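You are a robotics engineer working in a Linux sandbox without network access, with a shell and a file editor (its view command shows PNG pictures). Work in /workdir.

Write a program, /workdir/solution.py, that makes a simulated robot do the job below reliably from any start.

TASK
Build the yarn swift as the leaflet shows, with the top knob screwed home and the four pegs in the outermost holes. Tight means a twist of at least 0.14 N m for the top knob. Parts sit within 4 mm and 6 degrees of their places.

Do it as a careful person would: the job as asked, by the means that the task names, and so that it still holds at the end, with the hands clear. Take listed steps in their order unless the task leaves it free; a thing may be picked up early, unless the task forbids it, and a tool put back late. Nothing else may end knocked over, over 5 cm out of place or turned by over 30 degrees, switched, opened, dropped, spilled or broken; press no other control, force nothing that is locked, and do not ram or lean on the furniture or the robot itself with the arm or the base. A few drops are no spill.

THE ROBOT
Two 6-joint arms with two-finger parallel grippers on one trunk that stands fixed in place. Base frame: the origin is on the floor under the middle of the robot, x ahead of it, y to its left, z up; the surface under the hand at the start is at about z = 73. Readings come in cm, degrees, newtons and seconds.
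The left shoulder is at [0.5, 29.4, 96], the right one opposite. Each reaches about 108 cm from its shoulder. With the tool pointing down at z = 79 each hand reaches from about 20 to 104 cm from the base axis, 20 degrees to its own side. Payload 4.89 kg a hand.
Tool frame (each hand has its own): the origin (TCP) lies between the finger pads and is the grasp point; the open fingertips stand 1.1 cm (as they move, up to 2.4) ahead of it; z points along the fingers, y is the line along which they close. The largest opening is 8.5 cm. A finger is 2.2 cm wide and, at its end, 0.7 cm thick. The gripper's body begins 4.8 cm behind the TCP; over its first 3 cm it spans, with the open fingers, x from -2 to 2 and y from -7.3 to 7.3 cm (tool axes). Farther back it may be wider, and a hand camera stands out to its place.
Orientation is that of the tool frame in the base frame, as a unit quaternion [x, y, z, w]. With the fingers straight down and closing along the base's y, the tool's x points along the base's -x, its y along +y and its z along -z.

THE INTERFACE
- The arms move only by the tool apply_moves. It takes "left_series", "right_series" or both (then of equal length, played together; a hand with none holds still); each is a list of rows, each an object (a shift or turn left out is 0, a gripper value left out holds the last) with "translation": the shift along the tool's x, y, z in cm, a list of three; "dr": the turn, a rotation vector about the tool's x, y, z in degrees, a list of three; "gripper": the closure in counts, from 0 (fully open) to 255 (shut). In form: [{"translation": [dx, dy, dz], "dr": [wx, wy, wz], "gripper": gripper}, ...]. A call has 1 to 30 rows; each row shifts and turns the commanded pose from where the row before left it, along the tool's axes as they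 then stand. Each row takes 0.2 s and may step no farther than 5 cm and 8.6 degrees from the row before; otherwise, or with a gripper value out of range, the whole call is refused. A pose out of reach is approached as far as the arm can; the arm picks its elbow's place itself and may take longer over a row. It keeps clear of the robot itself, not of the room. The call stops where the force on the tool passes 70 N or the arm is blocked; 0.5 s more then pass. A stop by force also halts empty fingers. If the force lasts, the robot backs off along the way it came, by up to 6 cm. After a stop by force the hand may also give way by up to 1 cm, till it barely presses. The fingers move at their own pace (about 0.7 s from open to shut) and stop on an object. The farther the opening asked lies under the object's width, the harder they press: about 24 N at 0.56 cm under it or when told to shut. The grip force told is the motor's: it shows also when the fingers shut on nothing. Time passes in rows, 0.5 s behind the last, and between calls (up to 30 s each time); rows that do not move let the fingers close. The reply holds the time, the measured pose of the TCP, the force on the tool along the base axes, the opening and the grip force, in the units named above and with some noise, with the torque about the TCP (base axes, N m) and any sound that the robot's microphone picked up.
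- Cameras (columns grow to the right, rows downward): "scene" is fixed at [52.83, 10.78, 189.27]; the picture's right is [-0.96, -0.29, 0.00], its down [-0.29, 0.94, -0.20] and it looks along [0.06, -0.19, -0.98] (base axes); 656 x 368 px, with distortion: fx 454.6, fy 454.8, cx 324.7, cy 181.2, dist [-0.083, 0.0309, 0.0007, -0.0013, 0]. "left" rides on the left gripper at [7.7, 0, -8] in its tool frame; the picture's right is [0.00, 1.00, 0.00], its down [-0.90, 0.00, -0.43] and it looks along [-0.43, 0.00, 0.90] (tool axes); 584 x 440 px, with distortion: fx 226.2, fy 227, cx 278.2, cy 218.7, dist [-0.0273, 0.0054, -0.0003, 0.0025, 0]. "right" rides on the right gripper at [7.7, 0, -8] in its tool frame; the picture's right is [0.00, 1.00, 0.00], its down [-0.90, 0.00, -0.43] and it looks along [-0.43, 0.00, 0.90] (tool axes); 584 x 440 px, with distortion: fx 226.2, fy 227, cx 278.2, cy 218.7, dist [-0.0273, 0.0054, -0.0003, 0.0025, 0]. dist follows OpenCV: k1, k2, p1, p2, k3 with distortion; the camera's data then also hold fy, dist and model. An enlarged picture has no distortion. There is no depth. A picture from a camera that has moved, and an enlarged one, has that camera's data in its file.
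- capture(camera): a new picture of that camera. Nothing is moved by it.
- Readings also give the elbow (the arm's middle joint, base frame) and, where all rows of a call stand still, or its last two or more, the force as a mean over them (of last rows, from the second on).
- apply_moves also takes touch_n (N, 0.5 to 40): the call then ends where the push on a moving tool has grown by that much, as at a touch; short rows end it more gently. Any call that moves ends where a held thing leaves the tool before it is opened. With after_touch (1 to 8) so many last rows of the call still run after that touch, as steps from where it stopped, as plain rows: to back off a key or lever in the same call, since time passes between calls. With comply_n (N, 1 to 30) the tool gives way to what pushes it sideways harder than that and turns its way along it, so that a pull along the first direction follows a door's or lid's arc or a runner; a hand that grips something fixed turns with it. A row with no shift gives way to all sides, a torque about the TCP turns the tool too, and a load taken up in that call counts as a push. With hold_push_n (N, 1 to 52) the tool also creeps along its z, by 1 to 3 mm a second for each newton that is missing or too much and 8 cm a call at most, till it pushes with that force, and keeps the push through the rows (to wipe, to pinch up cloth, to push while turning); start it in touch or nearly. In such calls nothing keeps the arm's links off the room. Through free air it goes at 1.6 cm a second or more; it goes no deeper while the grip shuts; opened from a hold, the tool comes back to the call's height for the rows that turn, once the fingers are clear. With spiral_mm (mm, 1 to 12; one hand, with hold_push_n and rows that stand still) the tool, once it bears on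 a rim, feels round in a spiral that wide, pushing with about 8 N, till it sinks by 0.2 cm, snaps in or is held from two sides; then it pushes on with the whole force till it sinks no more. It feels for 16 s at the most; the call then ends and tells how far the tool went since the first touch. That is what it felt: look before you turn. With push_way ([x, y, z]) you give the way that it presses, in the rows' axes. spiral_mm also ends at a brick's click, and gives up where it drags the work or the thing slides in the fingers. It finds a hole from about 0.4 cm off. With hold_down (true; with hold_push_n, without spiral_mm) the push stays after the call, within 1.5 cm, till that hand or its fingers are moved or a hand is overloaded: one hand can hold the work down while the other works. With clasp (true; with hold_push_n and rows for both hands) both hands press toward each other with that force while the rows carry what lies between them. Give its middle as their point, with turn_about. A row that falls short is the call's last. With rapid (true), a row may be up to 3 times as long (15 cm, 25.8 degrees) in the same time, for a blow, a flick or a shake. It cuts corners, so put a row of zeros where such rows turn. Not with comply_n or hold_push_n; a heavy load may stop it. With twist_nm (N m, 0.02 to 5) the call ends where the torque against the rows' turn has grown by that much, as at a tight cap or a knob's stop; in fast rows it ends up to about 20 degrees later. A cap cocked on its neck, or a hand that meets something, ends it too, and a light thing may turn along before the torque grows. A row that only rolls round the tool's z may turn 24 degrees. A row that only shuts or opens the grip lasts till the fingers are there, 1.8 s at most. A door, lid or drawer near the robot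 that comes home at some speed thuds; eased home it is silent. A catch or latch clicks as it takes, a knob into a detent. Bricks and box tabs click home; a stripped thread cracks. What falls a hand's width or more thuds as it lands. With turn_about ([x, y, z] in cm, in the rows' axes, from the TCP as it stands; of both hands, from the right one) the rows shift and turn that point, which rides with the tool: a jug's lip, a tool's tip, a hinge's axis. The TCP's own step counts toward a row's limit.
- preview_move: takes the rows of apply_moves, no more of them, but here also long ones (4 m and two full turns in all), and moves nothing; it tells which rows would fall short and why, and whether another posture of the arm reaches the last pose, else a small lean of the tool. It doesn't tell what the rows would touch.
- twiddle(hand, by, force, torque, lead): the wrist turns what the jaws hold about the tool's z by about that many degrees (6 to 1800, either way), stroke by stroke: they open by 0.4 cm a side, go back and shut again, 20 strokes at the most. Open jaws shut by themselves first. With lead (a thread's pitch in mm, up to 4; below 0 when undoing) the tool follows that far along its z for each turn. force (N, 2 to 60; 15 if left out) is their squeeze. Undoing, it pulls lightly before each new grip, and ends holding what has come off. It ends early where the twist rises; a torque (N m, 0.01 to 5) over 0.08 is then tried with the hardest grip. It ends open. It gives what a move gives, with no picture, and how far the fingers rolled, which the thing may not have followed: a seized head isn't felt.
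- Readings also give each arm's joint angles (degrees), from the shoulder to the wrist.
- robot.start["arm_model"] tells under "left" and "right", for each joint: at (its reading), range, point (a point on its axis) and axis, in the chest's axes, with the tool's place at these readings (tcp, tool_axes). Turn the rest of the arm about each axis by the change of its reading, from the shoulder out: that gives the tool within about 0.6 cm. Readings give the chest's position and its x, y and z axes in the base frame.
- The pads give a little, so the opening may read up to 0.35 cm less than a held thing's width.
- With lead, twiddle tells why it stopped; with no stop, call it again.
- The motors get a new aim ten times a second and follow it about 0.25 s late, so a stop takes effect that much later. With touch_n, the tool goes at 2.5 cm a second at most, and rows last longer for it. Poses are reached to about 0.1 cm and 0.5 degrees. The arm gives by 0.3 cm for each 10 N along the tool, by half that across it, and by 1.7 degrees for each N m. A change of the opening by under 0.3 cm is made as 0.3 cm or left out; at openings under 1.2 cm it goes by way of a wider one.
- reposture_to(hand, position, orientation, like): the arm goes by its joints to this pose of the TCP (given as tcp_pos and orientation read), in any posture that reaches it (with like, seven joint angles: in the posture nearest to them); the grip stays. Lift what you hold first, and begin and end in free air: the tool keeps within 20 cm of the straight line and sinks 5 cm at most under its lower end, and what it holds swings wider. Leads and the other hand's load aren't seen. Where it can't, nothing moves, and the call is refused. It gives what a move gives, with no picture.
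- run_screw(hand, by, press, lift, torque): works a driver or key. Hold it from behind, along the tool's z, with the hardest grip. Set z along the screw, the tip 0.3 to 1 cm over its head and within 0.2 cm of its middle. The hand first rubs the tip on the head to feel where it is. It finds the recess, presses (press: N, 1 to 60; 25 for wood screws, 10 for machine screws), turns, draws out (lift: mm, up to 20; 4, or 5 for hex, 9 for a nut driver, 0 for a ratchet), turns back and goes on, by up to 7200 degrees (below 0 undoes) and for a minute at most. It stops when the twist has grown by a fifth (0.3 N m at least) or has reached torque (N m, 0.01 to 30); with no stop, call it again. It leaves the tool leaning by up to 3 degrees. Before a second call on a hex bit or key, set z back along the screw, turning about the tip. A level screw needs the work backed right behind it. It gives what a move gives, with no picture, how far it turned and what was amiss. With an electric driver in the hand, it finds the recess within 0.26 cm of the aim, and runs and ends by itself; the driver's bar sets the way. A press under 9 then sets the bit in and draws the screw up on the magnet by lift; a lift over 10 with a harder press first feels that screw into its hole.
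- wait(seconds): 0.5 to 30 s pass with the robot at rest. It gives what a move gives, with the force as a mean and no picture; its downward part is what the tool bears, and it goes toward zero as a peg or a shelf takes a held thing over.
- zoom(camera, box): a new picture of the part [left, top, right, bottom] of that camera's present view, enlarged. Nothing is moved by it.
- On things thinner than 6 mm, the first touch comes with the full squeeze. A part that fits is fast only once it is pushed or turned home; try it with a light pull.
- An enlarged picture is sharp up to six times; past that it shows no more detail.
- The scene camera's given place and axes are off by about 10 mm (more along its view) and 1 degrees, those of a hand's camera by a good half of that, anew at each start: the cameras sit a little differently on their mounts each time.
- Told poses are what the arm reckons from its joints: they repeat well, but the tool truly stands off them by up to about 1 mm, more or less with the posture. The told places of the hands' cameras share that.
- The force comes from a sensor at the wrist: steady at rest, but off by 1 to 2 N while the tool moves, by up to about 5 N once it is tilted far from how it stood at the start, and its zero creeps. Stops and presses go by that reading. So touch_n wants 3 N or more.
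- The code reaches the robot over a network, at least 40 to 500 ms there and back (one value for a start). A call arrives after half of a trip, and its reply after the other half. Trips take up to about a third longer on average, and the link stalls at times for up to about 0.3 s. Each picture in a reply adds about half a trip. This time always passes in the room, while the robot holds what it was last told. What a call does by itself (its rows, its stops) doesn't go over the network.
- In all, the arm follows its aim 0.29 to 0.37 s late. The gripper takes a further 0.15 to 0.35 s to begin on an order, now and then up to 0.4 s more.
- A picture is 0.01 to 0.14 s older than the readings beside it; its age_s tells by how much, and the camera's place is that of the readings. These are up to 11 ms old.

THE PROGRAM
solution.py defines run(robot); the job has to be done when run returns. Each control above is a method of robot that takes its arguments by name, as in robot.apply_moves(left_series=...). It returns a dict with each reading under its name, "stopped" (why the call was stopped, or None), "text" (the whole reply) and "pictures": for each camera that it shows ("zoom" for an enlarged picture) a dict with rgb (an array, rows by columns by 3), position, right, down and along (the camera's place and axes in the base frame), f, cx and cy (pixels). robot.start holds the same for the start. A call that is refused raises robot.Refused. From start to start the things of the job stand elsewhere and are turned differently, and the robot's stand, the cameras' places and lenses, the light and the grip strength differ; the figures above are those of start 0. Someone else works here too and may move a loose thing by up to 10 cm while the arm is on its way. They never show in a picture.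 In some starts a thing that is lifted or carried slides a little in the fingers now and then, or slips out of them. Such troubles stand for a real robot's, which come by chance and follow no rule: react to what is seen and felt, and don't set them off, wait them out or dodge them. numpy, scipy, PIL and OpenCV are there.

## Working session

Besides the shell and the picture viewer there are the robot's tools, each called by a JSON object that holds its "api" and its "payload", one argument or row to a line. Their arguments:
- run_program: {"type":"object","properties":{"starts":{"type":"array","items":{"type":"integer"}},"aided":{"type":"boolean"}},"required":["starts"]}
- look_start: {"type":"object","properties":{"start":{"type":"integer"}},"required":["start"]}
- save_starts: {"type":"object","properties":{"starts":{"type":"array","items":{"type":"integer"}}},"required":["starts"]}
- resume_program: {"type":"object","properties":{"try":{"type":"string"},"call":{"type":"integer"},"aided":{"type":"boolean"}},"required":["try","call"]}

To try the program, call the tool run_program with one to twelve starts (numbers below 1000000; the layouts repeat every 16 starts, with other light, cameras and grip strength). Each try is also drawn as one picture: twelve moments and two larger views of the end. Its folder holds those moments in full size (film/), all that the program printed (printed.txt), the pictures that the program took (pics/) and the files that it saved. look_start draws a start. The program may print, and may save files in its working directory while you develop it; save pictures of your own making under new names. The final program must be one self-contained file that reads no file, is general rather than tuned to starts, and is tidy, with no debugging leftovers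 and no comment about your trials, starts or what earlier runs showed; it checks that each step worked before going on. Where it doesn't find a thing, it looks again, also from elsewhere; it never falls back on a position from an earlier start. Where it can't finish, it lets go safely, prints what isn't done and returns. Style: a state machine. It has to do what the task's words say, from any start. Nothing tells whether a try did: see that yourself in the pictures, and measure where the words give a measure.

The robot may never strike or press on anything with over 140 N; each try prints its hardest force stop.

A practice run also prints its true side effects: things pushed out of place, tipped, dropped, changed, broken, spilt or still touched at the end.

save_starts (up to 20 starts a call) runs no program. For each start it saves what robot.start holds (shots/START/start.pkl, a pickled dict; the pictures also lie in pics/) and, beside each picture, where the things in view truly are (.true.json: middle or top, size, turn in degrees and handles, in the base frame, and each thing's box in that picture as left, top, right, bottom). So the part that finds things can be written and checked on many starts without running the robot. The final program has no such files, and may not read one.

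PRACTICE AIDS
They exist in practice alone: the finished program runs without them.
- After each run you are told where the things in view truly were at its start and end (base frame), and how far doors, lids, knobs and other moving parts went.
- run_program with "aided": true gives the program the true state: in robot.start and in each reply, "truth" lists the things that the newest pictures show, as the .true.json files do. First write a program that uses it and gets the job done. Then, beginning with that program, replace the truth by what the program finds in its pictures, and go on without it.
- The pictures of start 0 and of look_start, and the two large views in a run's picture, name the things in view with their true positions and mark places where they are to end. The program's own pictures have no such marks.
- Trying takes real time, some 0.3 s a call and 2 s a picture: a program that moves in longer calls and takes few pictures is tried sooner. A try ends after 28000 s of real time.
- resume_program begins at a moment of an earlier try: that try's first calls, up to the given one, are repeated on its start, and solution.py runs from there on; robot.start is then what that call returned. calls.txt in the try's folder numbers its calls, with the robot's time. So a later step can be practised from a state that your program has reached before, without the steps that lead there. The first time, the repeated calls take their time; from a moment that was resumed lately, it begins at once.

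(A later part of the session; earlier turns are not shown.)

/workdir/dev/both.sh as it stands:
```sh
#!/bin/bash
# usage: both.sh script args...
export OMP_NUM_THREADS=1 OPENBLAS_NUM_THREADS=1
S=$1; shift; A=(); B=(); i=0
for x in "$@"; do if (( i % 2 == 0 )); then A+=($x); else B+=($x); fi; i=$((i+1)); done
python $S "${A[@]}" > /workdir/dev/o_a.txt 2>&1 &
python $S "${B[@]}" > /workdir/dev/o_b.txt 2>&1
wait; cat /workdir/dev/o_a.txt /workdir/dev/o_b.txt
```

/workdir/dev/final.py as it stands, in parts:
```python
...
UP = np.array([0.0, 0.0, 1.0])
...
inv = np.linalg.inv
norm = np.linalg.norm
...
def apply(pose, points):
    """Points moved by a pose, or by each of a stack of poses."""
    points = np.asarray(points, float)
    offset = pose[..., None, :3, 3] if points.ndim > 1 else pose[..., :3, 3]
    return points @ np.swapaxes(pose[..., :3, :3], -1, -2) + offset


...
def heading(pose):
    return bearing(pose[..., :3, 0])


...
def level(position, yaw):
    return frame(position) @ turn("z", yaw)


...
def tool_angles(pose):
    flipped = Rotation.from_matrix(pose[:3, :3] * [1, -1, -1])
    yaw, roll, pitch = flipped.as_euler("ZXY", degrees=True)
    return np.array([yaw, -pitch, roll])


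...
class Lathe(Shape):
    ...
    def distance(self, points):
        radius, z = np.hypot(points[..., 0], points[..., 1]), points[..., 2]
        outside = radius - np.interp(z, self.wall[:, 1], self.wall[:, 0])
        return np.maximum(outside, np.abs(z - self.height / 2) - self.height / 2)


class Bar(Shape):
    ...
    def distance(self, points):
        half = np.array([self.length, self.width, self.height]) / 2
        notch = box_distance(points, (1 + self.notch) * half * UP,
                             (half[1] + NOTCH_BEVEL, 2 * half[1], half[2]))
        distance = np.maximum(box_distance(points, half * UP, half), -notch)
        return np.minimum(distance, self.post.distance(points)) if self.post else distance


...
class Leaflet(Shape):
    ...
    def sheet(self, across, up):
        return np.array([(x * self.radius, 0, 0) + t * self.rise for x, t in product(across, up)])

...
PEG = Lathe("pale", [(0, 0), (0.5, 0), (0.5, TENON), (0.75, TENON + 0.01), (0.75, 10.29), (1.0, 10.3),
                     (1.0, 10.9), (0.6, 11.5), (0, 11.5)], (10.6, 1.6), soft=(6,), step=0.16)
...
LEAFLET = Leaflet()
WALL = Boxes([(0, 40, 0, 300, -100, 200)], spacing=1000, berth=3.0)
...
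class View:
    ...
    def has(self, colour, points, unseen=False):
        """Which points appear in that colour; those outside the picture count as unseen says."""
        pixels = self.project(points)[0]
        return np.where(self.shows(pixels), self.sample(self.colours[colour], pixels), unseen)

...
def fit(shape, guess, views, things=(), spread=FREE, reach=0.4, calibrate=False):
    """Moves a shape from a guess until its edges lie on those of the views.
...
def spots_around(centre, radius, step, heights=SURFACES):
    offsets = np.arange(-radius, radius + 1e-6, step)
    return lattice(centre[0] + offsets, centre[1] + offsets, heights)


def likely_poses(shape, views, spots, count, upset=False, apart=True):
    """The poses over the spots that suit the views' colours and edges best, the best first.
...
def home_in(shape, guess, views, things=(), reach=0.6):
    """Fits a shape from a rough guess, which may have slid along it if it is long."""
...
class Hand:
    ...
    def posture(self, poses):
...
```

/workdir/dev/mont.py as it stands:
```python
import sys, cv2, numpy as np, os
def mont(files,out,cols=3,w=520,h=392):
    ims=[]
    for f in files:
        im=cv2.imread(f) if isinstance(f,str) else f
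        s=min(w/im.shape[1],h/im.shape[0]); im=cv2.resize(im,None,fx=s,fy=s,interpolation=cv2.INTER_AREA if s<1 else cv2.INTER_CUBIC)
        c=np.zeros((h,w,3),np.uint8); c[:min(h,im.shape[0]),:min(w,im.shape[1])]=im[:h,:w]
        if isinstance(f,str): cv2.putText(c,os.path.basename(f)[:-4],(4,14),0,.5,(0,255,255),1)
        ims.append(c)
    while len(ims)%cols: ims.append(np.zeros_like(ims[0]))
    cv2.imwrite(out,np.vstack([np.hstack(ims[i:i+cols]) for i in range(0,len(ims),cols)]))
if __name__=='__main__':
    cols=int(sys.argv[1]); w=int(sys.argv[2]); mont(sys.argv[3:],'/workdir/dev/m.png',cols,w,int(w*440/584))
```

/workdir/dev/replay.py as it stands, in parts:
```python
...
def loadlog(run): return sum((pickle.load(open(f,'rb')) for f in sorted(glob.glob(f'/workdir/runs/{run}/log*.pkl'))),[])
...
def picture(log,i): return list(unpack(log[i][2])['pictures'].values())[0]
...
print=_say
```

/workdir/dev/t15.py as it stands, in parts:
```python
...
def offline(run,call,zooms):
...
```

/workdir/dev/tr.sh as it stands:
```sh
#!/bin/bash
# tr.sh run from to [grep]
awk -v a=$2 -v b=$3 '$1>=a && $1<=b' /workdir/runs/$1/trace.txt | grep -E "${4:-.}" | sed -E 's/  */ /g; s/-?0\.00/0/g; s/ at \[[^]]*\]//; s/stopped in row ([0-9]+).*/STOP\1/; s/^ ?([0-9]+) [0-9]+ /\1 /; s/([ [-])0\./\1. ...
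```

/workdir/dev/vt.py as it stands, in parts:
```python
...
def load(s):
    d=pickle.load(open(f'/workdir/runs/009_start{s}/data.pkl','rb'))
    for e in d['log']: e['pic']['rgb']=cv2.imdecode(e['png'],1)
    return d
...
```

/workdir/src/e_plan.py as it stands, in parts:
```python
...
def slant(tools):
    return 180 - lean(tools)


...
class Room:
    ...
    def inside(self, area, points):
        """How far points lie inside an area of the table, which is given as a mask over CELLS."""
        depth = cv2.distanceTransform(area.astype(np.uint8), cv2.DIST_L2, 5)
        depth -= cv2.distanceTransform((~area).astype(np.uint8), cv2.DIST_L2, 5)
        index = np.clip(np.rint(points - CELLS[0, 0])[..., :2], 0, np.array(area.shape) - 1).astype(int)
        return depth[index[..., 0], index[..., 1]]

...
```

```bash
cd /workdir; for r in 97 98 99 101 103 106 108; do echo "== $r"; n=$(grep -m1 "slipped" runs/017_start$r/trace.txt | awk '{print $1}'); [ -n "$n" ] && dev/tr.sh 017_start$r $((n-6)) $((n+1)) | grep -v "^[0-9]* >" | tail -7; done; echo; dev/tr.sh 017_start97 660 720 | tail -32
```

```text
== 97
== 98
721 took peg in left ang [134.82 .04 -.11] w1.96
724 hold peg in q0.75 y135 l0.1 E[-.06 .02 .01] tl0 in [-.05 -.04 11.49]
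724 PICK peg in the upper arm -> PLACE
725 apply l z91.29 F[-1.2, -1.2, -.3] w0 STOP8
725 ! place: the peg in the upper arm slipped out of the fingers
725 RECOVER peg in the upper arm -> CHOOSE
== 99
142 apply l z76.82 F[.2, .3, .5] w5.72 
144 took cross left ang [134.81 -.96 1.71] w4.00
145 apply l z80.91 F[-.2, .2, .1] w2.95 STOP8
145 ! pick: the cross foot slipped out of the fingers
145 RECOVER cross foot -> CHOOSE
== 101
443 took peg in left ang [135.08 .28 -.38] w1.97
446 hold peg in q0.70 y135 l0.2 E[.03 -.03 .18] tl0 in [-.09 -.06 11.48]
446 PICK peg in the lower arm -> PLACE
447 apply l z93.92 F[-.2, -.4, .1] w0 STOP9
447 ! place: the peg in the lower arm slipped out of the fingers
447 RECOVER peg in the lower arm -> CHOOSE
== 103
449 took peg in left ang [120.10 .14 .21] w1.97
452 hold peg in q0.65 y120 l0.4 E[.04 -.01 .08] tl0 in [-.10 -.03 11.44]
452 PICK peg in the lower arm -> PLACE
453 apply l z92.33 F[-1.0, .2, -.1] w0 STOP11
453 ! place: the peg in the lower arm slipped out of the fingers
453 RECOVER peg in the lower arm -> CHOOSE
== 106
341 apply l z77.18 F[.0, .2, -.3] w3.88 
346 took lower left ang [148.79 -.44 -.12] w3.00
347 apply l z81.20 F[-.3, -.2, -.5] w0 STOP7
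347 ! pick: the lower arm slipped out of the fingers
347 RECOVER lower arm -> CHOOSE
== 108
201 hold spacer q0.78 y153 l0.3 E[.05 -.08 -.10] tl2 in [-.18 0 2.90]
201 refit foot q0.74 y108 l0.0 E[-.04 -.04 -.01] tl0 dy-.1
204 hold spacer q0.77 y153 l0.3 E[.04 -.08 -.03] tl1 in [-.16 -.02 2.93]
204 refit foot q0.77 y108 l0.0 E[-.06 -.04 0] tl0 dy-.1
205 apply l z79.79 F[.1, .1, .8] w1.40 STOP17
205 ! place: the spacer slipped out of the fingers
205 RECOVER spacer -> CHOOSE

683 PLACE peg in the upper arm -> CHECK
689 refit upper q0.73 y-63 l2.4 E[.09 .04 .09] tl178 dy-.3
689 offset peg in [.01 0 1.14] l1.0 y0.0 y-159 l2.9 E[.03 -.01 .07] tl3
689 > The peg in the upper arm is on.
689 CHECK peg in the upper arm -> CHOOSE
693 refit peg in q0.75 y-6 l0.2 E[-.04 -.08 .24] tl0
696 apply r z89.16 F[.2, .3, -.4] w3.73 
701 refit peg in q0.75 y-4 l0.2 E[-.04 -.07 .22] tl0
706 apply r z85.57 F[.1, 1.2, -.8] w3.73 
711 took peg in right ang [180 -9.76 0] w1.96
714 hold peg in q0.77 y180 l0.9 E[-.03 -.01 .11] tl1 in [1.81 .08 11.31]
714 PICK peg in the upper arm -> PLACE
714 PLACE peg in the upper arm -> SET_ASIDE
714 ! set_aside: the peg in the upper arm can't be put down as it is held
714 > Setback in set_aside: the peg in the upper arm can't be put down as it is held.
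714 RECOVER peg in the upper arm -> CHOOSE
714 PLACE peg in the upper arm -> SET_ASIDE
714 ! set_aside: the peg in the upper arm can't be put down as it is held
714 > Setback in set_aside: the peg in the upper arm can't be put down as it is held.
714 RECOVER peg in the upper arm -> CHOOSE
714 PLACE peg in the upper arm -> SET_ASIDE
714 ! set_aside: the peg in the upper arm can't be put down as it is held
714 > Setback in set_aside: the peg in the upper arm can't be put down as it is held.
714 RECOVER peg in the upper arm -> CHOOSE
714 PLACE peg in the upper arm -> SET_ASIDE
714 ! set_aside: the peg in the upper arm can't be put down as it is held
714 > Setback in set_aside: the peg in the upper arm can't be put down as it is held.
714 ! set_aside: the peg in the upper arm can't be put down as it is held
715 apply r z85.59 F[1.3, -.3, .1] w1.96 STOP11
718 > Not done: peg in the upper arm, peg in the upper arm.
718 FINISH peg in the upper arm -> DONE
718 > t 1486 calls 719 cpu 85
```

```bash
cd /workdir && ls runs/017_start103 runs/017_start103/film | head -40; dev/tr.sh 017_start103 453 560 | grep -v "^[0-9]* >" | grep -v "refit lower" | cut -c1-110
```

```text
runs/017_start103:
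calls.txt
film
film.png
log00.pkl
log01.pkl
log02.pkl
pics
printed.txt
snaps.pkl
solution.py
trace.txt

runs/017_start103/film:
00_0s.png
01_51s.png
02_99s.png
03_144s.png
04_202s.png
05_284s.png
06_356s.png
07_490s.png
08_707s.png
09_905s.png
10_1063s.png
11_1191s.png
453 apply l z92.33 F[-1.0, .2, -.1] w0 STOP11
453 ! place: the peg in the lower arm slipped out of the fingers
453 RECOVER peg in the lower arm -> CHOOSE
462 ident rough yarn peg q0.57 y-3 l13.9 E[-1.31 -.12 .45] tl0; left 1
466 ident rough yarn peg q0.60 y-0 l12.5 E[-2.20 -.30 -.34] tl0; left 1
470 ident rough yarn peg q0.58 y0 l11.5 E[-3.16 -.49 -1.13] tl0; left 1
474 ident rough yarn peg q0.56 y162 l89.5 E[.20 .02 .10] tl88; left 0
474 SEARCH peg in the lower arm -> CHOOSE
479 refit peg in q0.57 y103 l93.0 E[.08 -.02 -.06] tl88
482 apply l z78.93 F[.0, .5, -1.2] w3.60 
487 refit peg in q0.57 y150 l92.4 E[.09 -.02 -.01] tl88
491 apply l z75.50 F[-.1, 1.2, -.2] w3.60 
496 took peg in left ang [69.64 32.70 .03] w1.48
499 hold peg in q0.66 y-27 l90.0 E[0 -.05 .28] tl88 in [8.36 -.08 7.15]
499 PICK peg in the lower arm -> PLACE
502 hold peg in q0.57 y67 l1.5 E[-.01 -.03 -.13] tl178 in [8.39 -.07 7.38]
504 hold peg in q0.60 y67 l2.6 E[-.15 -.47 -.41] tl178 in [8.44 -.05 7.82]
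507 hold peg in q0.61 y67 l1.2 E[-.24 -.52 -.34] tl179 in [8.47 -.06 7.73]
510 hold peg in q0.60 y67 l0.3 E[-.22 -.52 -.30] tl178 in [8.48 -.04 7.70]
511 apply l z89.47 F[-1.6, -.2, 2.7] w1.48 STOP10
514 hold peg in q0.62 y67 l0.5 E[-.24 -.50 -.31] tl178 in [8.45 -.06 7.77]
514 stick False tip [.10 -.02 1.98]
515 ! place: the peg in the lower arm did not go home
515 RECOVER peg in the lower arm -> CHOOSE
518 hold peg in q0.63 y69 l0.9 E[-.19 -.56 -.38] tl178 in [8.41 -.05 7.84]
520 hold peg in q0.62 y69 l0.9 E[-.19 -.56 -.38] tl178 in [8.41 -.05 7.84]
523 hold peg in q0.61 y69 l1.7 E[-.16 -.52 -.39] tl179 in [8.46 -.06 7.74]
526 hold peg in q0.62 y69 l0.9 E[-.15 -.52 -.36] tl177 in [8.43 -.05 7.82]
529 hold peg in q0.62 y69 l0.6 E[-.15 -.55 -.36] tl178 in [8.41 -.05 7.75]
531 apply l z89.42 F[-1.3, .1, 3.0] w1.48 STOP10
534 hold peg in q0.64 y69 l0.4 E[-.18 -.57 -.38] tl178 in [8.39 -.08 7.85]
534 stick False tip [.14 .11 1.92]
535 ! place: the peg in the lower arm did not go home
535 RECOVER peg in the lower arm -> CHOOSE
538 hold peg in q0.62 y69 l0.6 E[-.14 -.51 -.42] tl178 in [8.40 -.07 7.86]
540 hold peg in q0.63 y69 l0.7 E[-.14 -.49 -.42] tl178 in [8.39 -.07 7.86]
543 hold peg in q0.60 y69 l1.2 E[-.15 -.49 -.33] tl179 in [8.43 -.10 7.77]
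546 hold peg in q0.60 y69 l1.2 E[-.16 -.59 -.31] tl178 in [8.47 -.06 7.71]
549 hold peg in q0.61 y69 l1.2 E[-.21 -.53 -.30] tl177 in [8.43 -.11 7.81]
551 apply l z89.44 F[-1.7, -.5, 3.5] w1.48 STOP10
554 hold peg in q0.62 y69 l0.3 E[-.16 -.57 -.37] tl178 in [8.43 -.11 7.81]
554 stick False tip [.02 .01 2.03]
555 ! place: the peg in the lower arm did not go home
557 apply l z75.70 F[.2, .5, .3] w1.48 
559 SET_ASIDE peg in the lower arm -> CHOOSE
560 FINISH peg in the lower arm -> DONE
```

View /workdir/runs/017_start101/film/11_1054s.png

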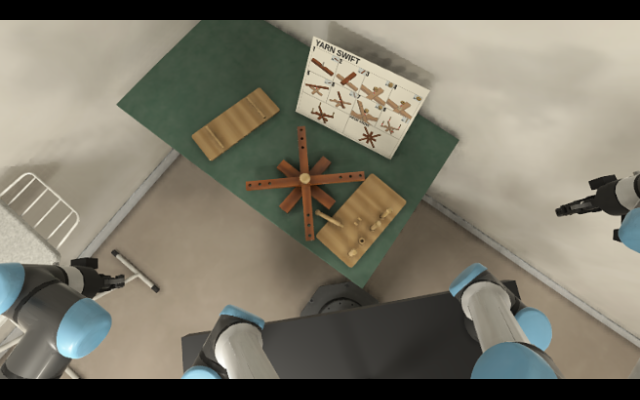

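```bash
cd /workdir && dev/tr.sh 017_start101 447 560 | grep -v "^[0-9]* >" | cut -c1-110 | head -12; echo; dev/tr.sh 017_start98 725 800 | grep -v "^[0-9]* >" | cut -c1-150; echo; dev/tr.sh 017_start108 205 600 | grep -v "^[0-9]* >" | cut -c1-110 | awk 'NR<16 || /!|->/' | head -40
```

```text
447 apply l z93.92 F[-.2, -.4, .1] w0 STOP9
447 ! place: the peg in the lower arm slipped out of the fingers
447 RECOVER peg in the lower arm -> CHOOSE
455 ident rough yarn peg q0.43 y9 l1.1 E[.48 2.09 1.24] tl0; left 1
459 ident rough yarn peg q0.74 y163 l94.9 E[-.04 -.05 -.09] tl96; left 0
459 SEARCH peg in the lower arm -> CHOOSE
459 ! pick: no hand can take the peg in the lower arm
459 RECOVER peg in the lower arm -> CHOOSE
459 ! pick: no hand can take the peg in the lower arm
459 RECOVER peg in the lower arm -> CHOOSE
459 ! pick: no hand can take the peg in the lower arm
460 FINISH peg in the lower arm -> DONE

725 apply l z91.29 F[-1.2, -1.2, -.3] w0 STOP8
725 ! place: the peg in the upper arm slipped out of the fingers
725 RECOVER peg in the upper arm -> CHOOSE
734 ident rough yarn peg q0.67 y55 l88.8 E[.03 -.01 .06] tl88; left 0
734 SEARCH peg in the upper arm -> CHOOSE
738 refit peg in q0.64 y103 l88.2 E[.04 .04 -.01] tl88
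741 apply r z79.35 F[1.2, 1.4, 1.4] w3.60 
746 refit peg in q0.60 y103 l88.1 E[.03 .03 -.01] tl88
751 apply r z75.90 F[.5, 1.1, 1.2] w3.60 
756 took peg in right ang [-166.44 -21.71 .03] w1.96
759 hold peg in q0.69 y-2 l90.2 E[-.01 -.03 0] tl88 in [10.25 -.06 -2.03]
759 PICK peg in the upper arm -> PLACE
760 apply r z95.36 F[3.3, -.7, 1.3] w1.96 STOP21
760 ! place: the right hand was STOP21
760 RECOVER peg in the upper arm -> CHOOSE
761 apply r z95.65 F[3.2, -.5, 1.5] w1.96 STOP3
761 ! place: the right hand was STOP3
761 RECOVER peg in the upper arm -> CHOOSE
762 apply r z95.90 F[3.6, -.4, 1.0] w1.96 STOP3
762 ! place: the right hand was STOP3
765 apply r z75.75 F[1.7, .4, -.5] w1.96 STOP14
767 SET_ASIDE peg in the upper arm -> CHOOSE
768 FINISH peg in the upper arm -> DONE

205 apply l z79.79 F[.1, .1, .8] w1.40 STOP17
205 ! place: the spacer slipped out of the fingers
205 RECOVER spacer -> CHOOSE
213 ident rough spacer q0.51 y88 l100.2 E[2.31 -.06 -13.12] tl9; left 1
225 ident rough spacer q0.48 y-15 l97.1 E[-4.10 -63.85 -30.26] tl1; left 1
229 ident rough spacer q0.48 y176 l95.3 E[19.28 -79.89 -32.32] tl2; left 1
251 ident rough spacer q0.43 y-152 l91.6 E[.90 -69.18 -29.42] tl3; left 1
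255 ident rough spacer q0.45 y-63 l88.8 E[8.34 -77.56 -29.64] tl2; left 1
259 ident rough spacer q0.44 y44 l90.4 E[18.07 -80.84 -29.71] tl2; left 1
268 ident rough spacer q0.54 y100 l102.1 E[2.15 1.15 -13.14] tl7; left 1
277 ident rough spacer q0.56 y52 l98.9 E[5.13 -74.09 -30.08] tl3; left 1
281 ident rough spacer q0.52 y11 l99.3 E[8.21 -77.58 -29.98] tl3; left 1
294 ident rough spacer q0.49 y41 l90.8 E[.08 -2.52 -13.13] tl7; left 1
312 ! search: the spacer was not found
312 RECOVER spacer -> CHOOSE
423 ! search: the spacer was not found
423 RECOVER spacer -> CHOOSE
554 ! search: the spacer was not found
555 FINISH spacer -> DONE
```

```bash
cd /workdir && cat dev/replay.py | head -40; cat dev/t15.py | head -30; python - <<'EOF'
import pickle,glob,numpy as np
log=sum([pickle.load(open(f,'rb')) for f in sorted(glob.glob('runs/017_start98/log*.pkl'))],[])
for i in (756,759,760,761,762):
    n,k,r=log[i]
    print(i,n,len(k.get('right_series',[])),{x:r.get(x) for x in ('right_tcp_pos','right_orientation','right_joint angles','right_elbow')})
EOF
ls runs/017_start98/film
```

```text
import sys,glob,pickle,os
exec(open('/workdir/dev/vt.py').read())
for f in sorted(glob.glob('/workdir/src/[d-g]_*.py'))+['/workdir/dev/hook.py']: exec(compile(open(f).read(),f,'exec'))
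class EndOfLog(Exception): pass
def unpack(r):
    r=dict(r)
    if r.get('pictures'): r['pictures']={k:dict(p,rgb=cv2.imdecode(p['rgb'],1)) for k,p in r['pictures'].items()}
    return r
def loadlog(run): return sum((pickle.load(open(f,'rb')) for f in sorted(glob.glob(f'/workdir/runs/{run}/log*.pkl'))),[])
class Replay:
    class Refused(Exception): pass
    def __init__(s,run,first=0,last=None):
        global RESUME
        s.log=loadlog(run)[:last and last+1]; s.i=0; s.start=unpack(s.log[0][2]); RESUME=pickle.dumps(s.log[0][1]) if s.log[0][0]=='resume' else None
        if first:
            S=pickle.load(open(f'/workdir/runs/{run}/snaps.pkl','rb')); s.i=max(k for k in S if k<=first); RESUME=S[s.i]
    def __getattr__(s,name):
        def call(**k):
            s.i+=1
            while s.i<len(s.log) and s.log[s.i][0]!=name: s.i+=1
            if s.i>=len(s.log): raise EndOfLog()
            return unpack(s.log[s.i][2])
        return call
def picture(log,i): return list(unpack(log[i][2])['pictures'].values())[0]
def pview(p,mount=np.eye(4),blockers=()):
    v=View(p,mount,blockers); v.rgb=p['rgb']; return v
print=_say
exec(open('/workdir/dev/replay.py').read())
def offline(run,call,zooms):
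    log=loadlog(run); S=pickle.load(open(f'/workdir/runs/{run}/snaps.pkl','rb')); S=pickle.loads(S[max(k for k in S if k<=call)])
    r=Replay(run); tap=TAP[0]=Tap(r); B=Builder(tap); restore(B,S); b=B.bench; vs=[]
    for i in zooms:
        j=i
        while 'left_tcp_pos' not in log[j][2]: j-=1
        b.link.readings=log[j][2]; h=b.hands[log[i][1]['camera']=='right']; tap.truth=log[i][2].get('truth')
        vs.append(pview(picture(log,i),h.mount,[s for e in b.hands for s in e.solids()]))
    return B,b,vs,log
if __name__=='__main__':
    log=loadlog('015_start13'); z=[i for i in range(456,463) if log[i][0]=='zoom']; print(z)
    for d in (np.eye(4),level((6,-4,0),0)):
        B,b,vs,log=offline('015_start13',440,z[::2]); b.put(b.foot,d@b.foot.pose@turn('z',-20*(d[0,3]>0))); b.foot.lose(); b.look=lambda *a:vs; t=time.time(); b.find_swift(); _say(time.time()-t,TRACE[-2:])
756 apply_moves 3 {'right_tcp_pos': [49.89, 12.56, 75.86], 'right_orientation': [-0.116, 0.975, 0.022, 0.187], 'right_joint angles': [43.9, 43.5, 0.0, 100.5, 163.0, 100.7, 28.5], 'right_elbow': [26.58, -21.19, 126.77]}
759 zoom 0 {'right_tcp_pos': None, 'right_orientation': None, 'right_joint angles': None, 'right_elbow': None}
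760 apply_moves 23 {'right_tcp_pos': [72.87, 0.62, 95.36], 'right_orientation': [0.019, 0.612, -0.023, 0.79], 'right_joint angles': [32.8, 69.3, 0.0, 73.6, 250.6, 124.9, -10.3], 'right_elbow': [38.99, -19.9, 110.98]}
761 apply_moves 6 {'right_tcp_pos': [73.02, 0.65, 95.65], 'right_orientation': [0.02, 0.605, -0.023, 0.796], 'right_joint angles': [32.7, 69.7, 0.0, 72.5, 251.2, 124.7, -10.9], 'right_elbow': [39.2, -19.9, 110.69]}
762 apply_moves 6 {'right_tcp_pos': [73.11, 0.66, 95.9], 'right_orientation': [0.02, 0.599, -0.022, 0.8], 'right_joint angles': [32.7, 70.0, 0.0, 71.8, 251.7, 124.5, -11.2], 'right_elbow': [39.3, -19.89, 110.49]}
00_0s.png
01_46s.png
02_109s.png
03_153s.png
04_223s.png
05_312s.png
06_488s.png
07_712s.png
08_907s.png
09_1064s.png
10_1314s.png
11_1471s.png
```

```bash
cd /workdir && cat > dev/t18.py <<'EOF'
exec(open('/workdir/dev/t15.py').read().split("if __name__")[0])
B,b,vs,log=offline('017_start98',761,[])
b.link.readings=log[760][2]; h=b.hands[1]
print(tool_angles(h.pose),slant(h.pose)); P=h.posture(h.pose[None]); print(P.swing,P.bend,P.roll); print(P.balls[0].round(1))
for sh,pose in b.fixtures[:2]: print(pose[:3,3].round(1),heading(pose).round(),sh.distance(apply(inv(pose),P.balls[0])).round(1))
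print(apply(b.fixtures[0][1],LEAFLET.sheet((-1,1),(0,1))).round(1))
print(log[760][2]['text'][:600])
am=log[0][2]['arm_model']['right']; print(am)
EOF
python dev/t18.py; python dev/mont.py 2 700 runs/017_start98/film/11_1471s.png runs/017_start98/pics/$(ls runs/017_start98/pics | grep png | tail -1)
```

```text
[ 176.58 -104.47   -0.11] 104.46806960160346
[32.86] [73.43] [-10.29]
[[ 71.9   0.7  95.1]
 [ 66.1   1.   93.6]
 [ 58.4   1.5  91.6]
 [ 65.2   1.1  85.1]
 [ 49.5   2.   89.3]
 [ 52.    3.7  79.8]
 [ 55.7  -1.9  79.8]
 [ 59.3  -7.6  79.8]
 [ 55.3 -10.1  86. ]
 [ 51.3 -12.7  92.3]
 [ 47.4 -15.3  98.5]
 [ 43.4 -17.9 104.8]
 [ 39.4 -20.4 111. ]
 [ 32.1  -9.2 111. ]
 [ 23.8 -14.6 107.2]
 [ 15.4 -20.  103.5]
 [  7.1 -25.4  99.7]
 [ -1.3 -30.8  96. ]]
[ 75.9 -17.5  73.7] -124.0 [21.6 25.4 30.5 22.3 36.3 31.5 25.4 19.9 24.4 29.  33.5 38.  42.5 53.4 55.3 57.1 58.9 65.6]
[ 63.4 -64.8   0. ] -46.0 [40.9 45.2 50.9 45.9 57.5 56.9 50.4 43.8 44.8 45.7 46.7 47.6 48.6 61.7 63.7 65.6 67.6 69.6]
[[ 87.5  -0.   73.7]
 [ 98.7  -7.5 100.2]
 [ 64.2 -34.9  73.7]
 [ 75.4 -42.4 100.2]]
t: 1445.1
left_tcp_pos: [33.97, 58.01, 107.98]
left_orientation: [0.002, 1.0, -0.001, 0.0]
left_contact_force: [-0.3, -0.9, -0.5]
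left_torque: [0.14, -0.03, 0.04]
left_grip_width: 0.0
left_gripper_force: 22.0
left_joint angles: [-54.4, -27.8, 0.0, 119.8, 91.9, 90.0, -54.5]
left_elbow: [-4.99, 25.49, 133.58]
right_tcp_pos: [72.87, 0.62, 95.36]
right_orientation: [0.019, 0.612, -0.023, 0.79]
right_contact_force: [3.3, -0.7, 1.3]
right_torque: [0.1, 0.16, 0.07]
right_grip_width: 1.96
right_gripper_force: 29.0
right_joint angles: [32.8, 69.3, 0.0, 73.6, 250.6, 124.9, -10.3]
right_elbow: [38.99, -1
{'at': [9.08, 19.19, 0.0, 81.2, 100.46, 90.0, 9.08], 'range': [[-170.0, 170.0], [-95.0, 112.0], [0.0, 0.0], [2.0, 164.0], [-66.0, 273.0], [-170.0, 170.0], [-175.0, 175.0]], 'point': [[6.0, -42.0, 0.0], [3.82, -28.37, 0.0], [3.82, -28.37, 0.0], [19.68, -39.1, 40.14], [57.76, -33.02, 33.07], [55.75, -20.48, 33.07], [65.64, -18.9, 23.08]], 'axis': [[0.0, 0.0, 1.0], [-0.1579, 0.9875, 0.0], [0.0, 0.0, 0.0], [-0.1579, 0.9875, 0.0], [0.1579, -0.9875, 0.0], [-0.9875, -0.1579, -0.0012], [0.0012, 0.0001, -1.0]], 'slides': [False, False, False, False, False, False, False], 'tcp': [65.66, -18.89, 8.87], 'tool_axes': [[-1.0, -0.0001, -0.0012], [-0.0001, 1.0, 0.0001], [0.0012, 0.0001, -1.0]]}
```

View /workdir/dev/m.png

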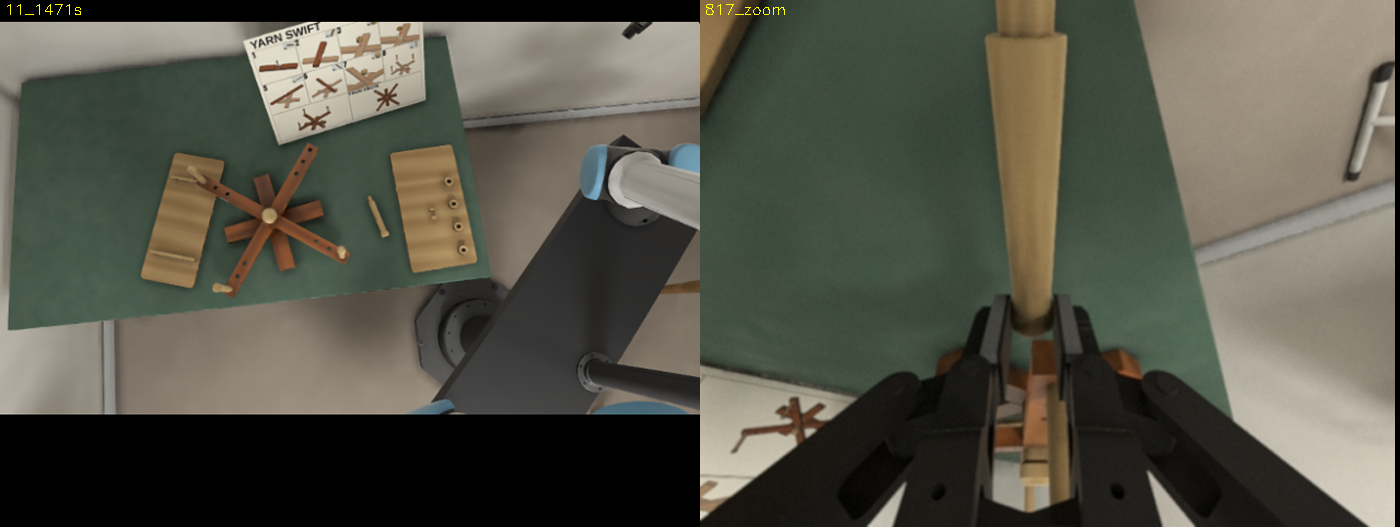

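```bash
cd /workdir && dev/tr.sh 017_start106 0 140 "ident|SURVEY|calib" | cut -c1-100 | awk 'NR>4' | head -40; echo; dev/tr.sh 017_start110 0 1000 "peg|SURVEY" | grep -v "^[0-9]* >" | cut -c1-100 | head -50
```

```text
51 ident rough brass washer q0.70 y0 l2.0 E[-.04 -.04 .05] tl0; left 8
55 ident rough yarn peg q0.72 y13 l0.2 E[0 -.05 .16] tl0; left 7
59 ident rough yarn peg q0.76 y-11 l0.4 E[.04 -.05 .16] tl0; left 6
63 ident rough yarn peg q0.43 y-1 l1.3 E[1.42 1.14 -3.51] tl0; left 6
67 ident rough spacer q0.44 y22 l8.6 E[9.10 -9.91 .39] tl0; left 5
71 ident rough spacer q0.60 y-8 l1.5 E[-.06 -.05 -.05] tl0; left 4
80 ident rough swift arm q0.60 y149 l0.4 E[.04 -.04 .06] tl0 dy-.4; left 3
84 ident rough swift arm q0.64 y148 l1.5 E[-.03 .06 .08] tl180 dy0.3; left 2
88 ident rough yarn peg q0.43 y7 l89.2 E[47.12 40.48 -5.35] tl0; left 2
101 ident rough yarn peg q0.48 y-7 l0.8 E[-.64 -1.44 2.06] tl0; left 2
105 ident rough yarn peg q0.46 y-6 l2.4 E[-.06 -1.26 1.41] tl0; left 2
121 ident rough yarn peg q0.55 y5 l3.3 E[.46 .24 .41] tl0; left 1
130 ident rough yarn peg q0.42 y-154 l87.0 E[8.61 9.97 -6.21] tl0; left 1

55 ident rough yarn peg q0.49 y-4 l0.3 E[-.04 -.02 .18] tl0; left 7
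67 ident rough yarn peg q0.50 y-173 l88.1 E[12.26 5.74 -6.01] tl0; left 5
71 ident rough yarn peg q0.50 y143 l88.0 E[12.26 5.75 -6.00] tl0; left 5
98 ident rough yarn peg q0.45 y-103 l94.1 E[58.63 46.48 -6.06] tl0; left 3
102 ident rough yarn peg q0.46 y-96 l93.1 E[53.46 52.21 -6.13] tl0; left 3
106 ident rough yarn peg q0.46 y-109 l93.9 E[58.63 46.47 -6.05] tl0; left 2
119 ident rough yarn peg q0.47 y9 l0.3 E[-1.20 1.05 -1.61] tl0; left 2
128 ident rough yarn peg q0.45 y144 l83.9 E[11.91 6.91 -5.47] tl0; left 2
132 ident rough yarn peg q0.47 y-154 l87.2 E[12.24 9.61 -4.27] tl0; left 2
155 ident rough yarn peg q0.42 y-117 l91.6 E[49.45 38.20 -6.13] tl0; left 2
155 SURVEY foot -> CHOOSE
467 refit peg in q0.65 y-29 l0.3 E[.01 -.03 .13] tl0
472 refit peg in q0.62 y-25 l0.3 E[.01 -.04 .10] tl0
482 took peg in right ang [-179.75 -20.51 -.07] w1.95
485 hold peg in q0.53 y-180 l0.9 E[-.12 -.04 .07] tl0 in [3.69 .01 10.74]
485 PICK peg in the lower arm -> PLACE
488 hold peg in q0.77 y-153 l0.8 E[-.15 -.11 .22] tl1 in [3.72 0 10.58]
490 hold peg in q0.78 y-153 l0.7 E[-.14 -.11 .22] tl1 in [3.72 0 10.59]
493 hold peg in q0.77 y-153 l0.2 E[-.17 -.12 .25] tl2 in [3.73 0 10.61]
497 hold peg in q0.75 y-153 l0.4 E[-.18 -.11 .20] tl2 in [3.75 -.01 10.64]
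500 PLACE peg in the lower arm -> CHECK
506 offset peg in [.01 0 1.20] l2.3 y0.0 y-137 l2.3 E[-.01 -.06 .01] tl2
506 CHECK peg in the lower arm -> CHOOSE
511 ! refit: the peg in the lower arm is not where it was
511 ! pick: the peg in the lower arm is not where it was
511 RECOVER peg in the lower arm -> CHOOSE
519 ident rough yarn peg q0.46 y-11 l94.8 E[12.92 14.90 -12.03] tl2; left 3
531 ident rough yarn peg q0.42 y-82 l83.7 E[9.68 13.20 -10.67] tl2; left 3
546 ident rough yarn peg q0.60 y7 l6.8 E[-1.09 -7.51 -3.45] tl2; left 3
550 ident rough yarn peg q0.62 y2 l5.0 E[-1.28 -8.57 -4.09] tl2; left 3
554 ident rough yarn peg q0.60 y12 l12.7 E[-.71 -4.89 -3.24] tl2; left 3
558 ident rough yarn peg q0.57 y-7 l11.5 E[-.78 -5.19 -3.40] tl2; left 3
562 ident rough yarn peg q0.43 y-154 l83.3 E[11.81 13.87 -12.51] tl2; left 3
584 ident rough yarn peg q0.45 y135 l88.1 E[-3.46 27.53 -11.99] tl2; left 3
588 ident rough yarn peg q0.44 y147 l88.3 E[-4.11 29.10 -8.90] tl2; left 3
617 ident rough yarn peg q0.47 y150 l88.1 E[11.17 14.96 -10.42] tl2; left 3
625 ident rough yarn peg q0.47 y-140 l96.7 E[-.83 30.40 -11.02] tl2; left 3
625 ! search: the peg in the lower arm was not found
625 RECOVER peg in the lower arm -> CHOOSE
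641 ident rough yarn peg q0.71 y-0 l2.7 E[1.03 -.69 -2.29] tl2; left 3
656 ident rough yarn peg q0.69 y0 l12.8 E[-.62 -4.24 -1.26] tl2; left 3
660 ident rough yarn peg q0.73 y-1 l2.3 E[-1.24 -7.56 -3.73] tl2; left 3
664 ident rough yarn peg q0.68 y3 l2.7 E[-1.53 -9.33 -4.58] tl2; left 3
668 ident rough yarn peg q0.63 y-1 l13.5 E[-1.03 -6.20 -3.75] tl2; left 3
672 ident rough yarn peg q0.66 y-4 l9.5 E[-.90 -5.74 -2.21] tl2; left 3
685 ident rough yarn peg q0.49 y135 l89.0 E[12.19 14.47 -10.71] tl2; left 3
698 ident rough yarn peg q0.52 y1 l1.3 E[.46 -1.79 -1.44] tl2; left 3
702 ident rough yarn peg q0.43 y135 l88.2 E[-3.49 27.56 -11.98] tl2; left 3
706 ident rough yarn peg q0.43 y-50 l88.9 E[-4.09 29.10 -8.93] tl2; left 3
714 ident rough yarn peg q0.43 y119 l94.7 E[-3.30 27.54 -11.41] tl2; left 3
```

```bash
cd /workdir && cat dev/vt.py | head -60; cat > dev/sv.py <<'EOF'
# sv.py run cols width call call ... : montage of logged zooms
import sys
args=sys.argv[1:]
exec(open('/workdir/dev/replay.py').read())
log=loadlog(args[0]); cols,w=int(args[1]),int(args[2]); ims=[]
for a in args[3:]:
    i=int(a)
    while log[i][0]!='zoom': i-=1
    im=picture(log,i)['rgb'][...,::-1]; im=cv2.resize(im,(w,int(w*im.shape[0]/im.shape[1])),interpolation=cv2.INTER_AREA); cv2.putText(im,str(i),(4,16),0,.55,(0,255,255),1); ims.append(im)
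h=max(i.shape[0] for i in ims); ims=[np.pad(i,((0,h-i.shape[0]),(0,0),(0,0))) for i in ims]
while len(ims)%cols: ims.append(0*ims[0])
cv2.imwrite('/workdir/dev/m.png',np.vstack([np.hstack(ims[i:i+cols]) for i in range(0,len(ims),cols)]))
EOF
python dev/sv.py 017_start110 3 520 41 43 53 55 104 106
```

```text
import pickle, glob, sys, time
sys.path.insert(0,'/workdir/dev')
for f in sorted(glob.glob('/workdir/src/[a-c]_*.py')): exec(compile(open(f).read(),f,'exec'))
from mont import mont
def load(s):
    d=pickle.load(open(f'/workdir/runs/009_start{s}/data.pkl','rb'))
    for e in d['log']: e['pic']['rgb']=cv2.imdecode(e['png'],1)
    return d
def tpose(t,shape):
    return level(np.array(t['centre'])-UP*t['size'][2]/2,t['yaw'])
def overlay(view,items,things=(),scale=1):
    im=cv2.resize(view.rgb[:,:,::-1],None,fx=scale,fy=scale,interpolation=cv2.INTER_CUBIC).copy()
    for shape,pose in items:
        idx=visible_edges(shape,pose,view,things)
        for p in view.project(apply(pose,shape.fine.point[idx]))[0]:
            cv2.circle(im,tuple(int(round(((v+.5)*scale-.5)*16)) for v in p),14,(255,255,0),-1,cv2.LINE_AA,4)
    return im
def mstr(M): return np.round(M[:3,3],2),np.round(Rotation.from_matrix(M[:3,:3]).as_rotvec(degrees=True),2)
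np.set_printoptions(suppress=True,precision=2,linewidth=170)
import json
def rpic(run,n):
    f=glob.glob(f'/workdir/runs/{run}/pics/{n:03d}_*.png')[0]; p=json.load(open(f[:-3]+'json')); p['rgb']=cv2.imread(f)[:,:,::-1]; return p
NOM=frame((7.7,0,-8),np.array([[0,1,0],[-.9022,0,-.4313],[-.4313,0,.9022]]).T)
try: M=pickle.load(open('/workdir/dev/mounts.pkl','rb'))
except: pass
def start_pics(s):
    d=pickle.load(open(f'/workdir/shots/{s}/start.pkl','rb')); out={}
    for k,p in d['pictures'].items():
        K=np.array([[p['f'],0,p['cx']],[0,p.get('fy',p['f']),p['cy']],[0,0,1]]); K2=K.copy(); K2[1,1]=p['f']
        q=dict(p); q['rgb']=cv2.undistort(p['rgb'],K,np.array(p['dist']),None,K2); out[k]=q
    return out
LAY=pickle.load(open('/workdir/dev/layouts.pkl','rb'))
```

View /workdir/dev/m.png

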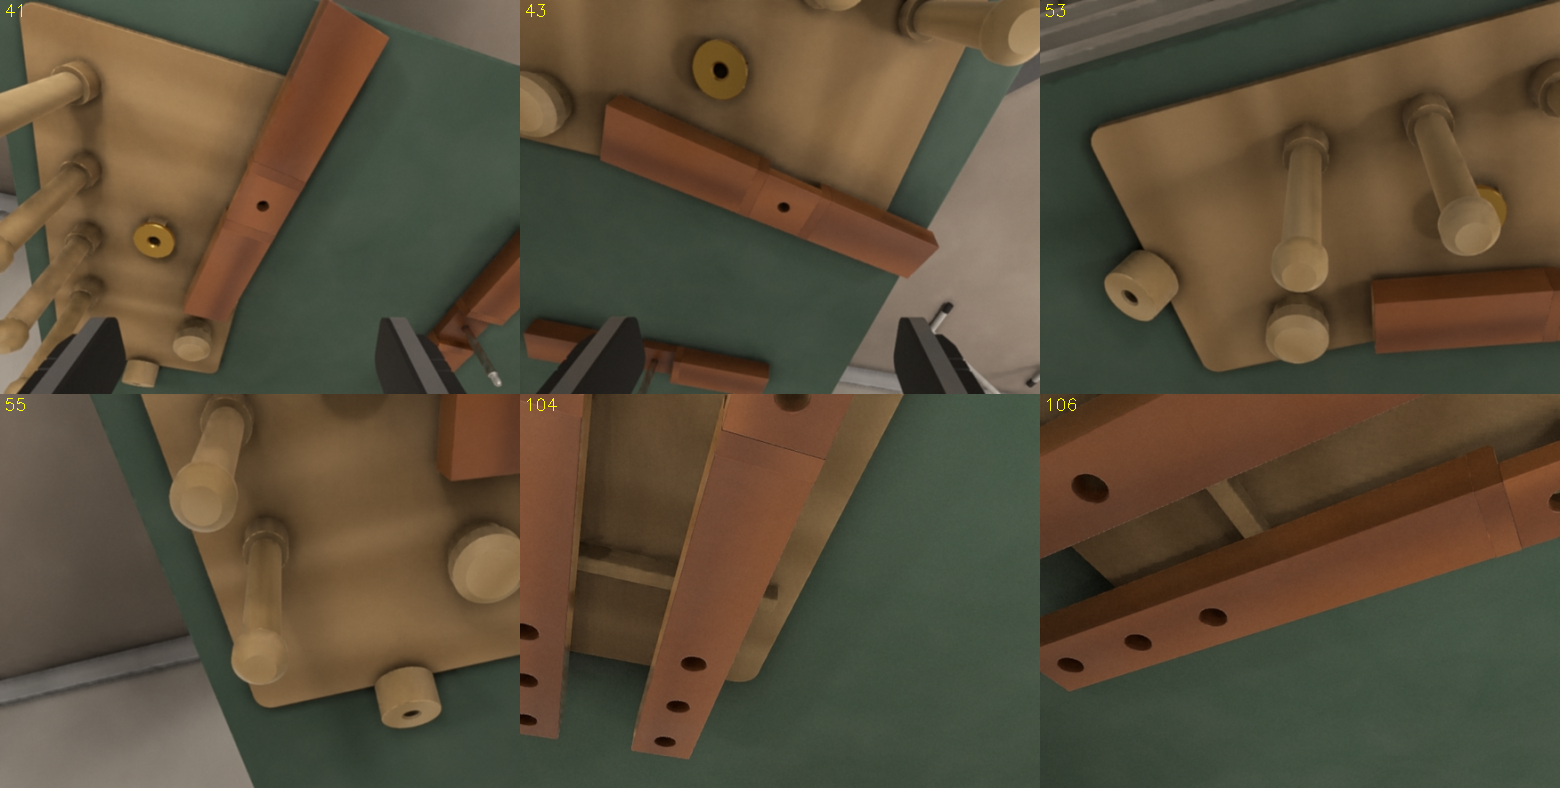

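```bash
cd /workdir && cat > dev/t19.py <<'EOF'
import sys
args=sys.argv[1:]
exec(open('/workdir/dev/t15.py').read().split("if __name__")[0])
for n in args:
    run='017_start'+n; tr=open(f'/workdir/runs/{run}/trace.txt').read().split('\n')
    c=max(int(l.split()[0]) for l in tr if 'calib ' in l); log=loadlog(run)
    z=[i for i in range(c+1,c+12) if log[i][0]=='zoom'][:2]
    B,b,vs,log=offline(run,200,z)
    T_=[t for t in LAY[int(n)%16] if t['name']=='yarn peg']; tp=np.array([t['centre'] for t in T_])
    spots=spots_around(tp.mean(0),24,0.4); t=time.time()
    g=likely_poses(PEG,vs,spots,16)
    d=[norm(apply(p,5.75*UP)-tp,axis=1).min() for p in g]
    q=[fit(PEG,p,vs,spread=(1,1,.3,1,1,1),reach=.3).quality for p in g]
    tq=[fit(PEG,level(c-5.65*UP,0),vs,spread=(1,1,.3,1,1,1),reach=.3).quality for c in tp]
    print(n,z,vs[0].size,' '.join(('*' if a<1 else '')+'%d'%(100*x) for a,x in zip(d,q)),'| true',np.round(tq,2),'col',[round(float(min(v.has('pale',apply(level(c-5.65*UP,0),PEG.probes),True).mean() for v in vs)),1) for c in tp],'%.1fs'%(time.time()-t))
EOF
dev/both.sh dev/t19.py 97 98 99 101 102 103 105 106 107 108 110 111
```

```text
97 [61, 63] [584 443] *61 *62 48 48 *58 38 41 *58 42 37 38 34 20 27 30 26 | true [0.61 0.62 0.58 0.58] col [1.0, 1.0, 1.0, 1.0] 0.8s
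99 [37, 39] [584 443] *71 *69 *67 *59 31 41 31 28 40 39 33 25 26 19 41 29 | true [0.72 0.7  0.67 0.6 ] col [1.0, 1.0, 1.0, 1.0] 0.8s
102 [37, 39] [584 443] *70 *65 *57 *60 29 32 27 24 38 29 28 30 29 27 24 26 | true [0.58 0.62 0.71 0.65] col [1.0, 1.0, 1.0, 1.0] 0.8s
105 [61, 63] [584 443] *67 *69 *68 *59 52 37 40 21 40 41 31 33 37 21 25 29 | true [0.67 0.69 0.68 0.6 ] col [1.0, 1.0, 1.0, 1.0] 0.8s
107 [49, 51] [584 443] *66 *63 *65 *55 44 40 28 39 28 37 38 21 28 31 28 35 | true [0.68 0.64 0.66 0.56] col [1.0, 1.0, 1.0, 1.0] 0.8s
110 [37, 39] [584 443] *67 *63 *60 24 24 25 *49 34 13 23 23 25 22 37 13 16 | true [0.67 0.63 0.6  0.49] col [1.0, 1.0, 1.0, 1.0] 0.8s
98 [37, 39] [584 443] *62 *61 *58 24 27 26 *45 35 26 18 22 36 16 14 22 21 | true [0.62 0.61 0.59 0.45] col [1.0, 1.0, 1.0, 1.0] 0.8s
101 [37, 39] [584 443] *75 *67 *70 *61 51 41 42 32 40 30 23 30 28 39 24 31 | true [0.71 0.76 0.68 0.61] col [1.0, 1.0, 1.0, 1.0] 0.8s
103 [38, 40] [584 443] *60 *59 *64 *58 41 41 44 31 31 28 32 35 41 39 31 31 | true [0.61 0.6  0.64 0.58] col [1.0, 1.0, 1.0, 1.0] 0.8s
106 [37, 39] [584 443] *76 *71 *49 *65 38 38 27 33 27 23 30 33 31 28 32 31 | true [0.61 0.66 0.76 0.72] col [1.0, 1.0, 1.0, 1.0] 0.8s
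108 [50, 52] [584 443] *64 *68 *66 *71 46 35 48 26 27 27 30 24 28 31 27 26 | true [0.65 0.68 0.72 0.67] col [1.0, 1.0, 1.0, 1.0] 0.8s
111 [38, 40] [584 443] *63 *61 *59 *53 40 40 36 37 22 23 14 16 26 23 31 22 | true [0.63 0.59 0.61 0.53] col [1.0, 1.0, 1.0, 1.0] 0.8s
```

```bash
cd /workdir && cat > dev/t20.py <<'EOF'
import sys
args=sys.argv[1:]
exec(open('/workdir/dev/t15.py').read().split("if __name__")[0])
for n in args:
    run='017_start'+n; tr=open(f'/workdir/runs/{run}/trace.txt').read().split('\n')
    c=max(int(l.split()[0]) for l in tr if 'calib ' in l); log=loadlog(run)
    z=[i for i in range(c+1,c+12) if log[i][0]=='zoom'][:2]
    B,b,vs,log=offline(run,200,z)
    tp=np.array([t['centre'] for t in LAY[int(n)%16] if t['name']=='yarn peg'])
    r=[home_in(PEG,level(c-5.65*UP,0),vs) for c in tp]
    print(n,'inside',b.inside(b.table,tp).round(),'wall',WALL.distance(apply(inv(b.fixtures[1][1]),tp)).round(),'home_in q',np.round([x.quality for x in r],2),'err',np.round([norm(apply(x.pose,5.65*UP)-c) for x,c in zip(r,tp)],1),'area',b.table.sum())
EOF
dev/both.sh dev/t20.py 97 98 99 101 102 103 105 106 107 108 110 111
```

```text
97 inside [8. 8. 8. 8.] wall [61. 55. 49. 43.] home_in q [0.62 0.62 0.59 0.59] err [0.1 0.2 0.2 0.3] area 9019
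99 inside [10. 11. 11. 11.] wall [60. 55. 49. 42.] home_in q [0.72 0.69 0.68 0.6 ] err [0.2 0.1 0.2 0.2] area 8615
102 inside [-3.  1.  3.  5.] wall [61. 55. 49. 43.] home_in q [0.51 0.62 0.7  0.65] err [0.1 0.1 0.1 0.1] area 8680
105 inside [7. 7. 7. 7.] wall [61. 55. 49. 43.] home_in q [0.67 0.7  0.68 0.59] err [0.1 0.2 0.2 0.2] area 8929
107 inside [10.  9.  9.  9.] wall [64. 58. 52. 46.] home_in q [0.68 0.64 0.66 0.55] err [0.1 0.1 0.1 0.1] area 9230
110 inside [-11.  -6.  -4.  -1.] wall [62. 56. 50. 44.] home_in q [0.68 0.63 0.6  0.49] err [0.1 0.1 0.1 0.1] area 8426
98 inside [-4. -2.  2.  4.] wall [64. 58. 53. 47.] home_in q [0.62 0.61 0.59 0.46] err [0.1 0.1 0.1 0.2] area 9107
101 inside [ 9. 13. 12. 11.] wall [63. 57. 52. 45.] home_in q [0.7  0.76 0.68 0.61] err [0.2 0.2 0.1 0.1] area 9431
103 inside [ 8.  9. 11. 11.] wall [63. 57. 51. 45.] home_in q [0.61 0.6  0.64 0.58] err [0.3 0.2 0.1 0.2] area 9647
106 inside [-7. -4. -2.  2.] wall [63. 57. 51. 45.] home_in q [0.62 0.65 0.76 0.71] err [0.1 0.1 0.1 0.1] area 8416
108 inside [ 6. 10. 10.  9.] wall [64. 58. 52. 46.] home_in q [0.64 0.68 0.71 0.67] err [0.1 0.  0.1 0.2] area 9036
111 inside [8. 8. 8. 8.] wall [58. 52. 46. 40.] home_in q [0.63 0.59 0.61 0.51] err [0.1 0.2 0.2 0.2] area 9169
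```

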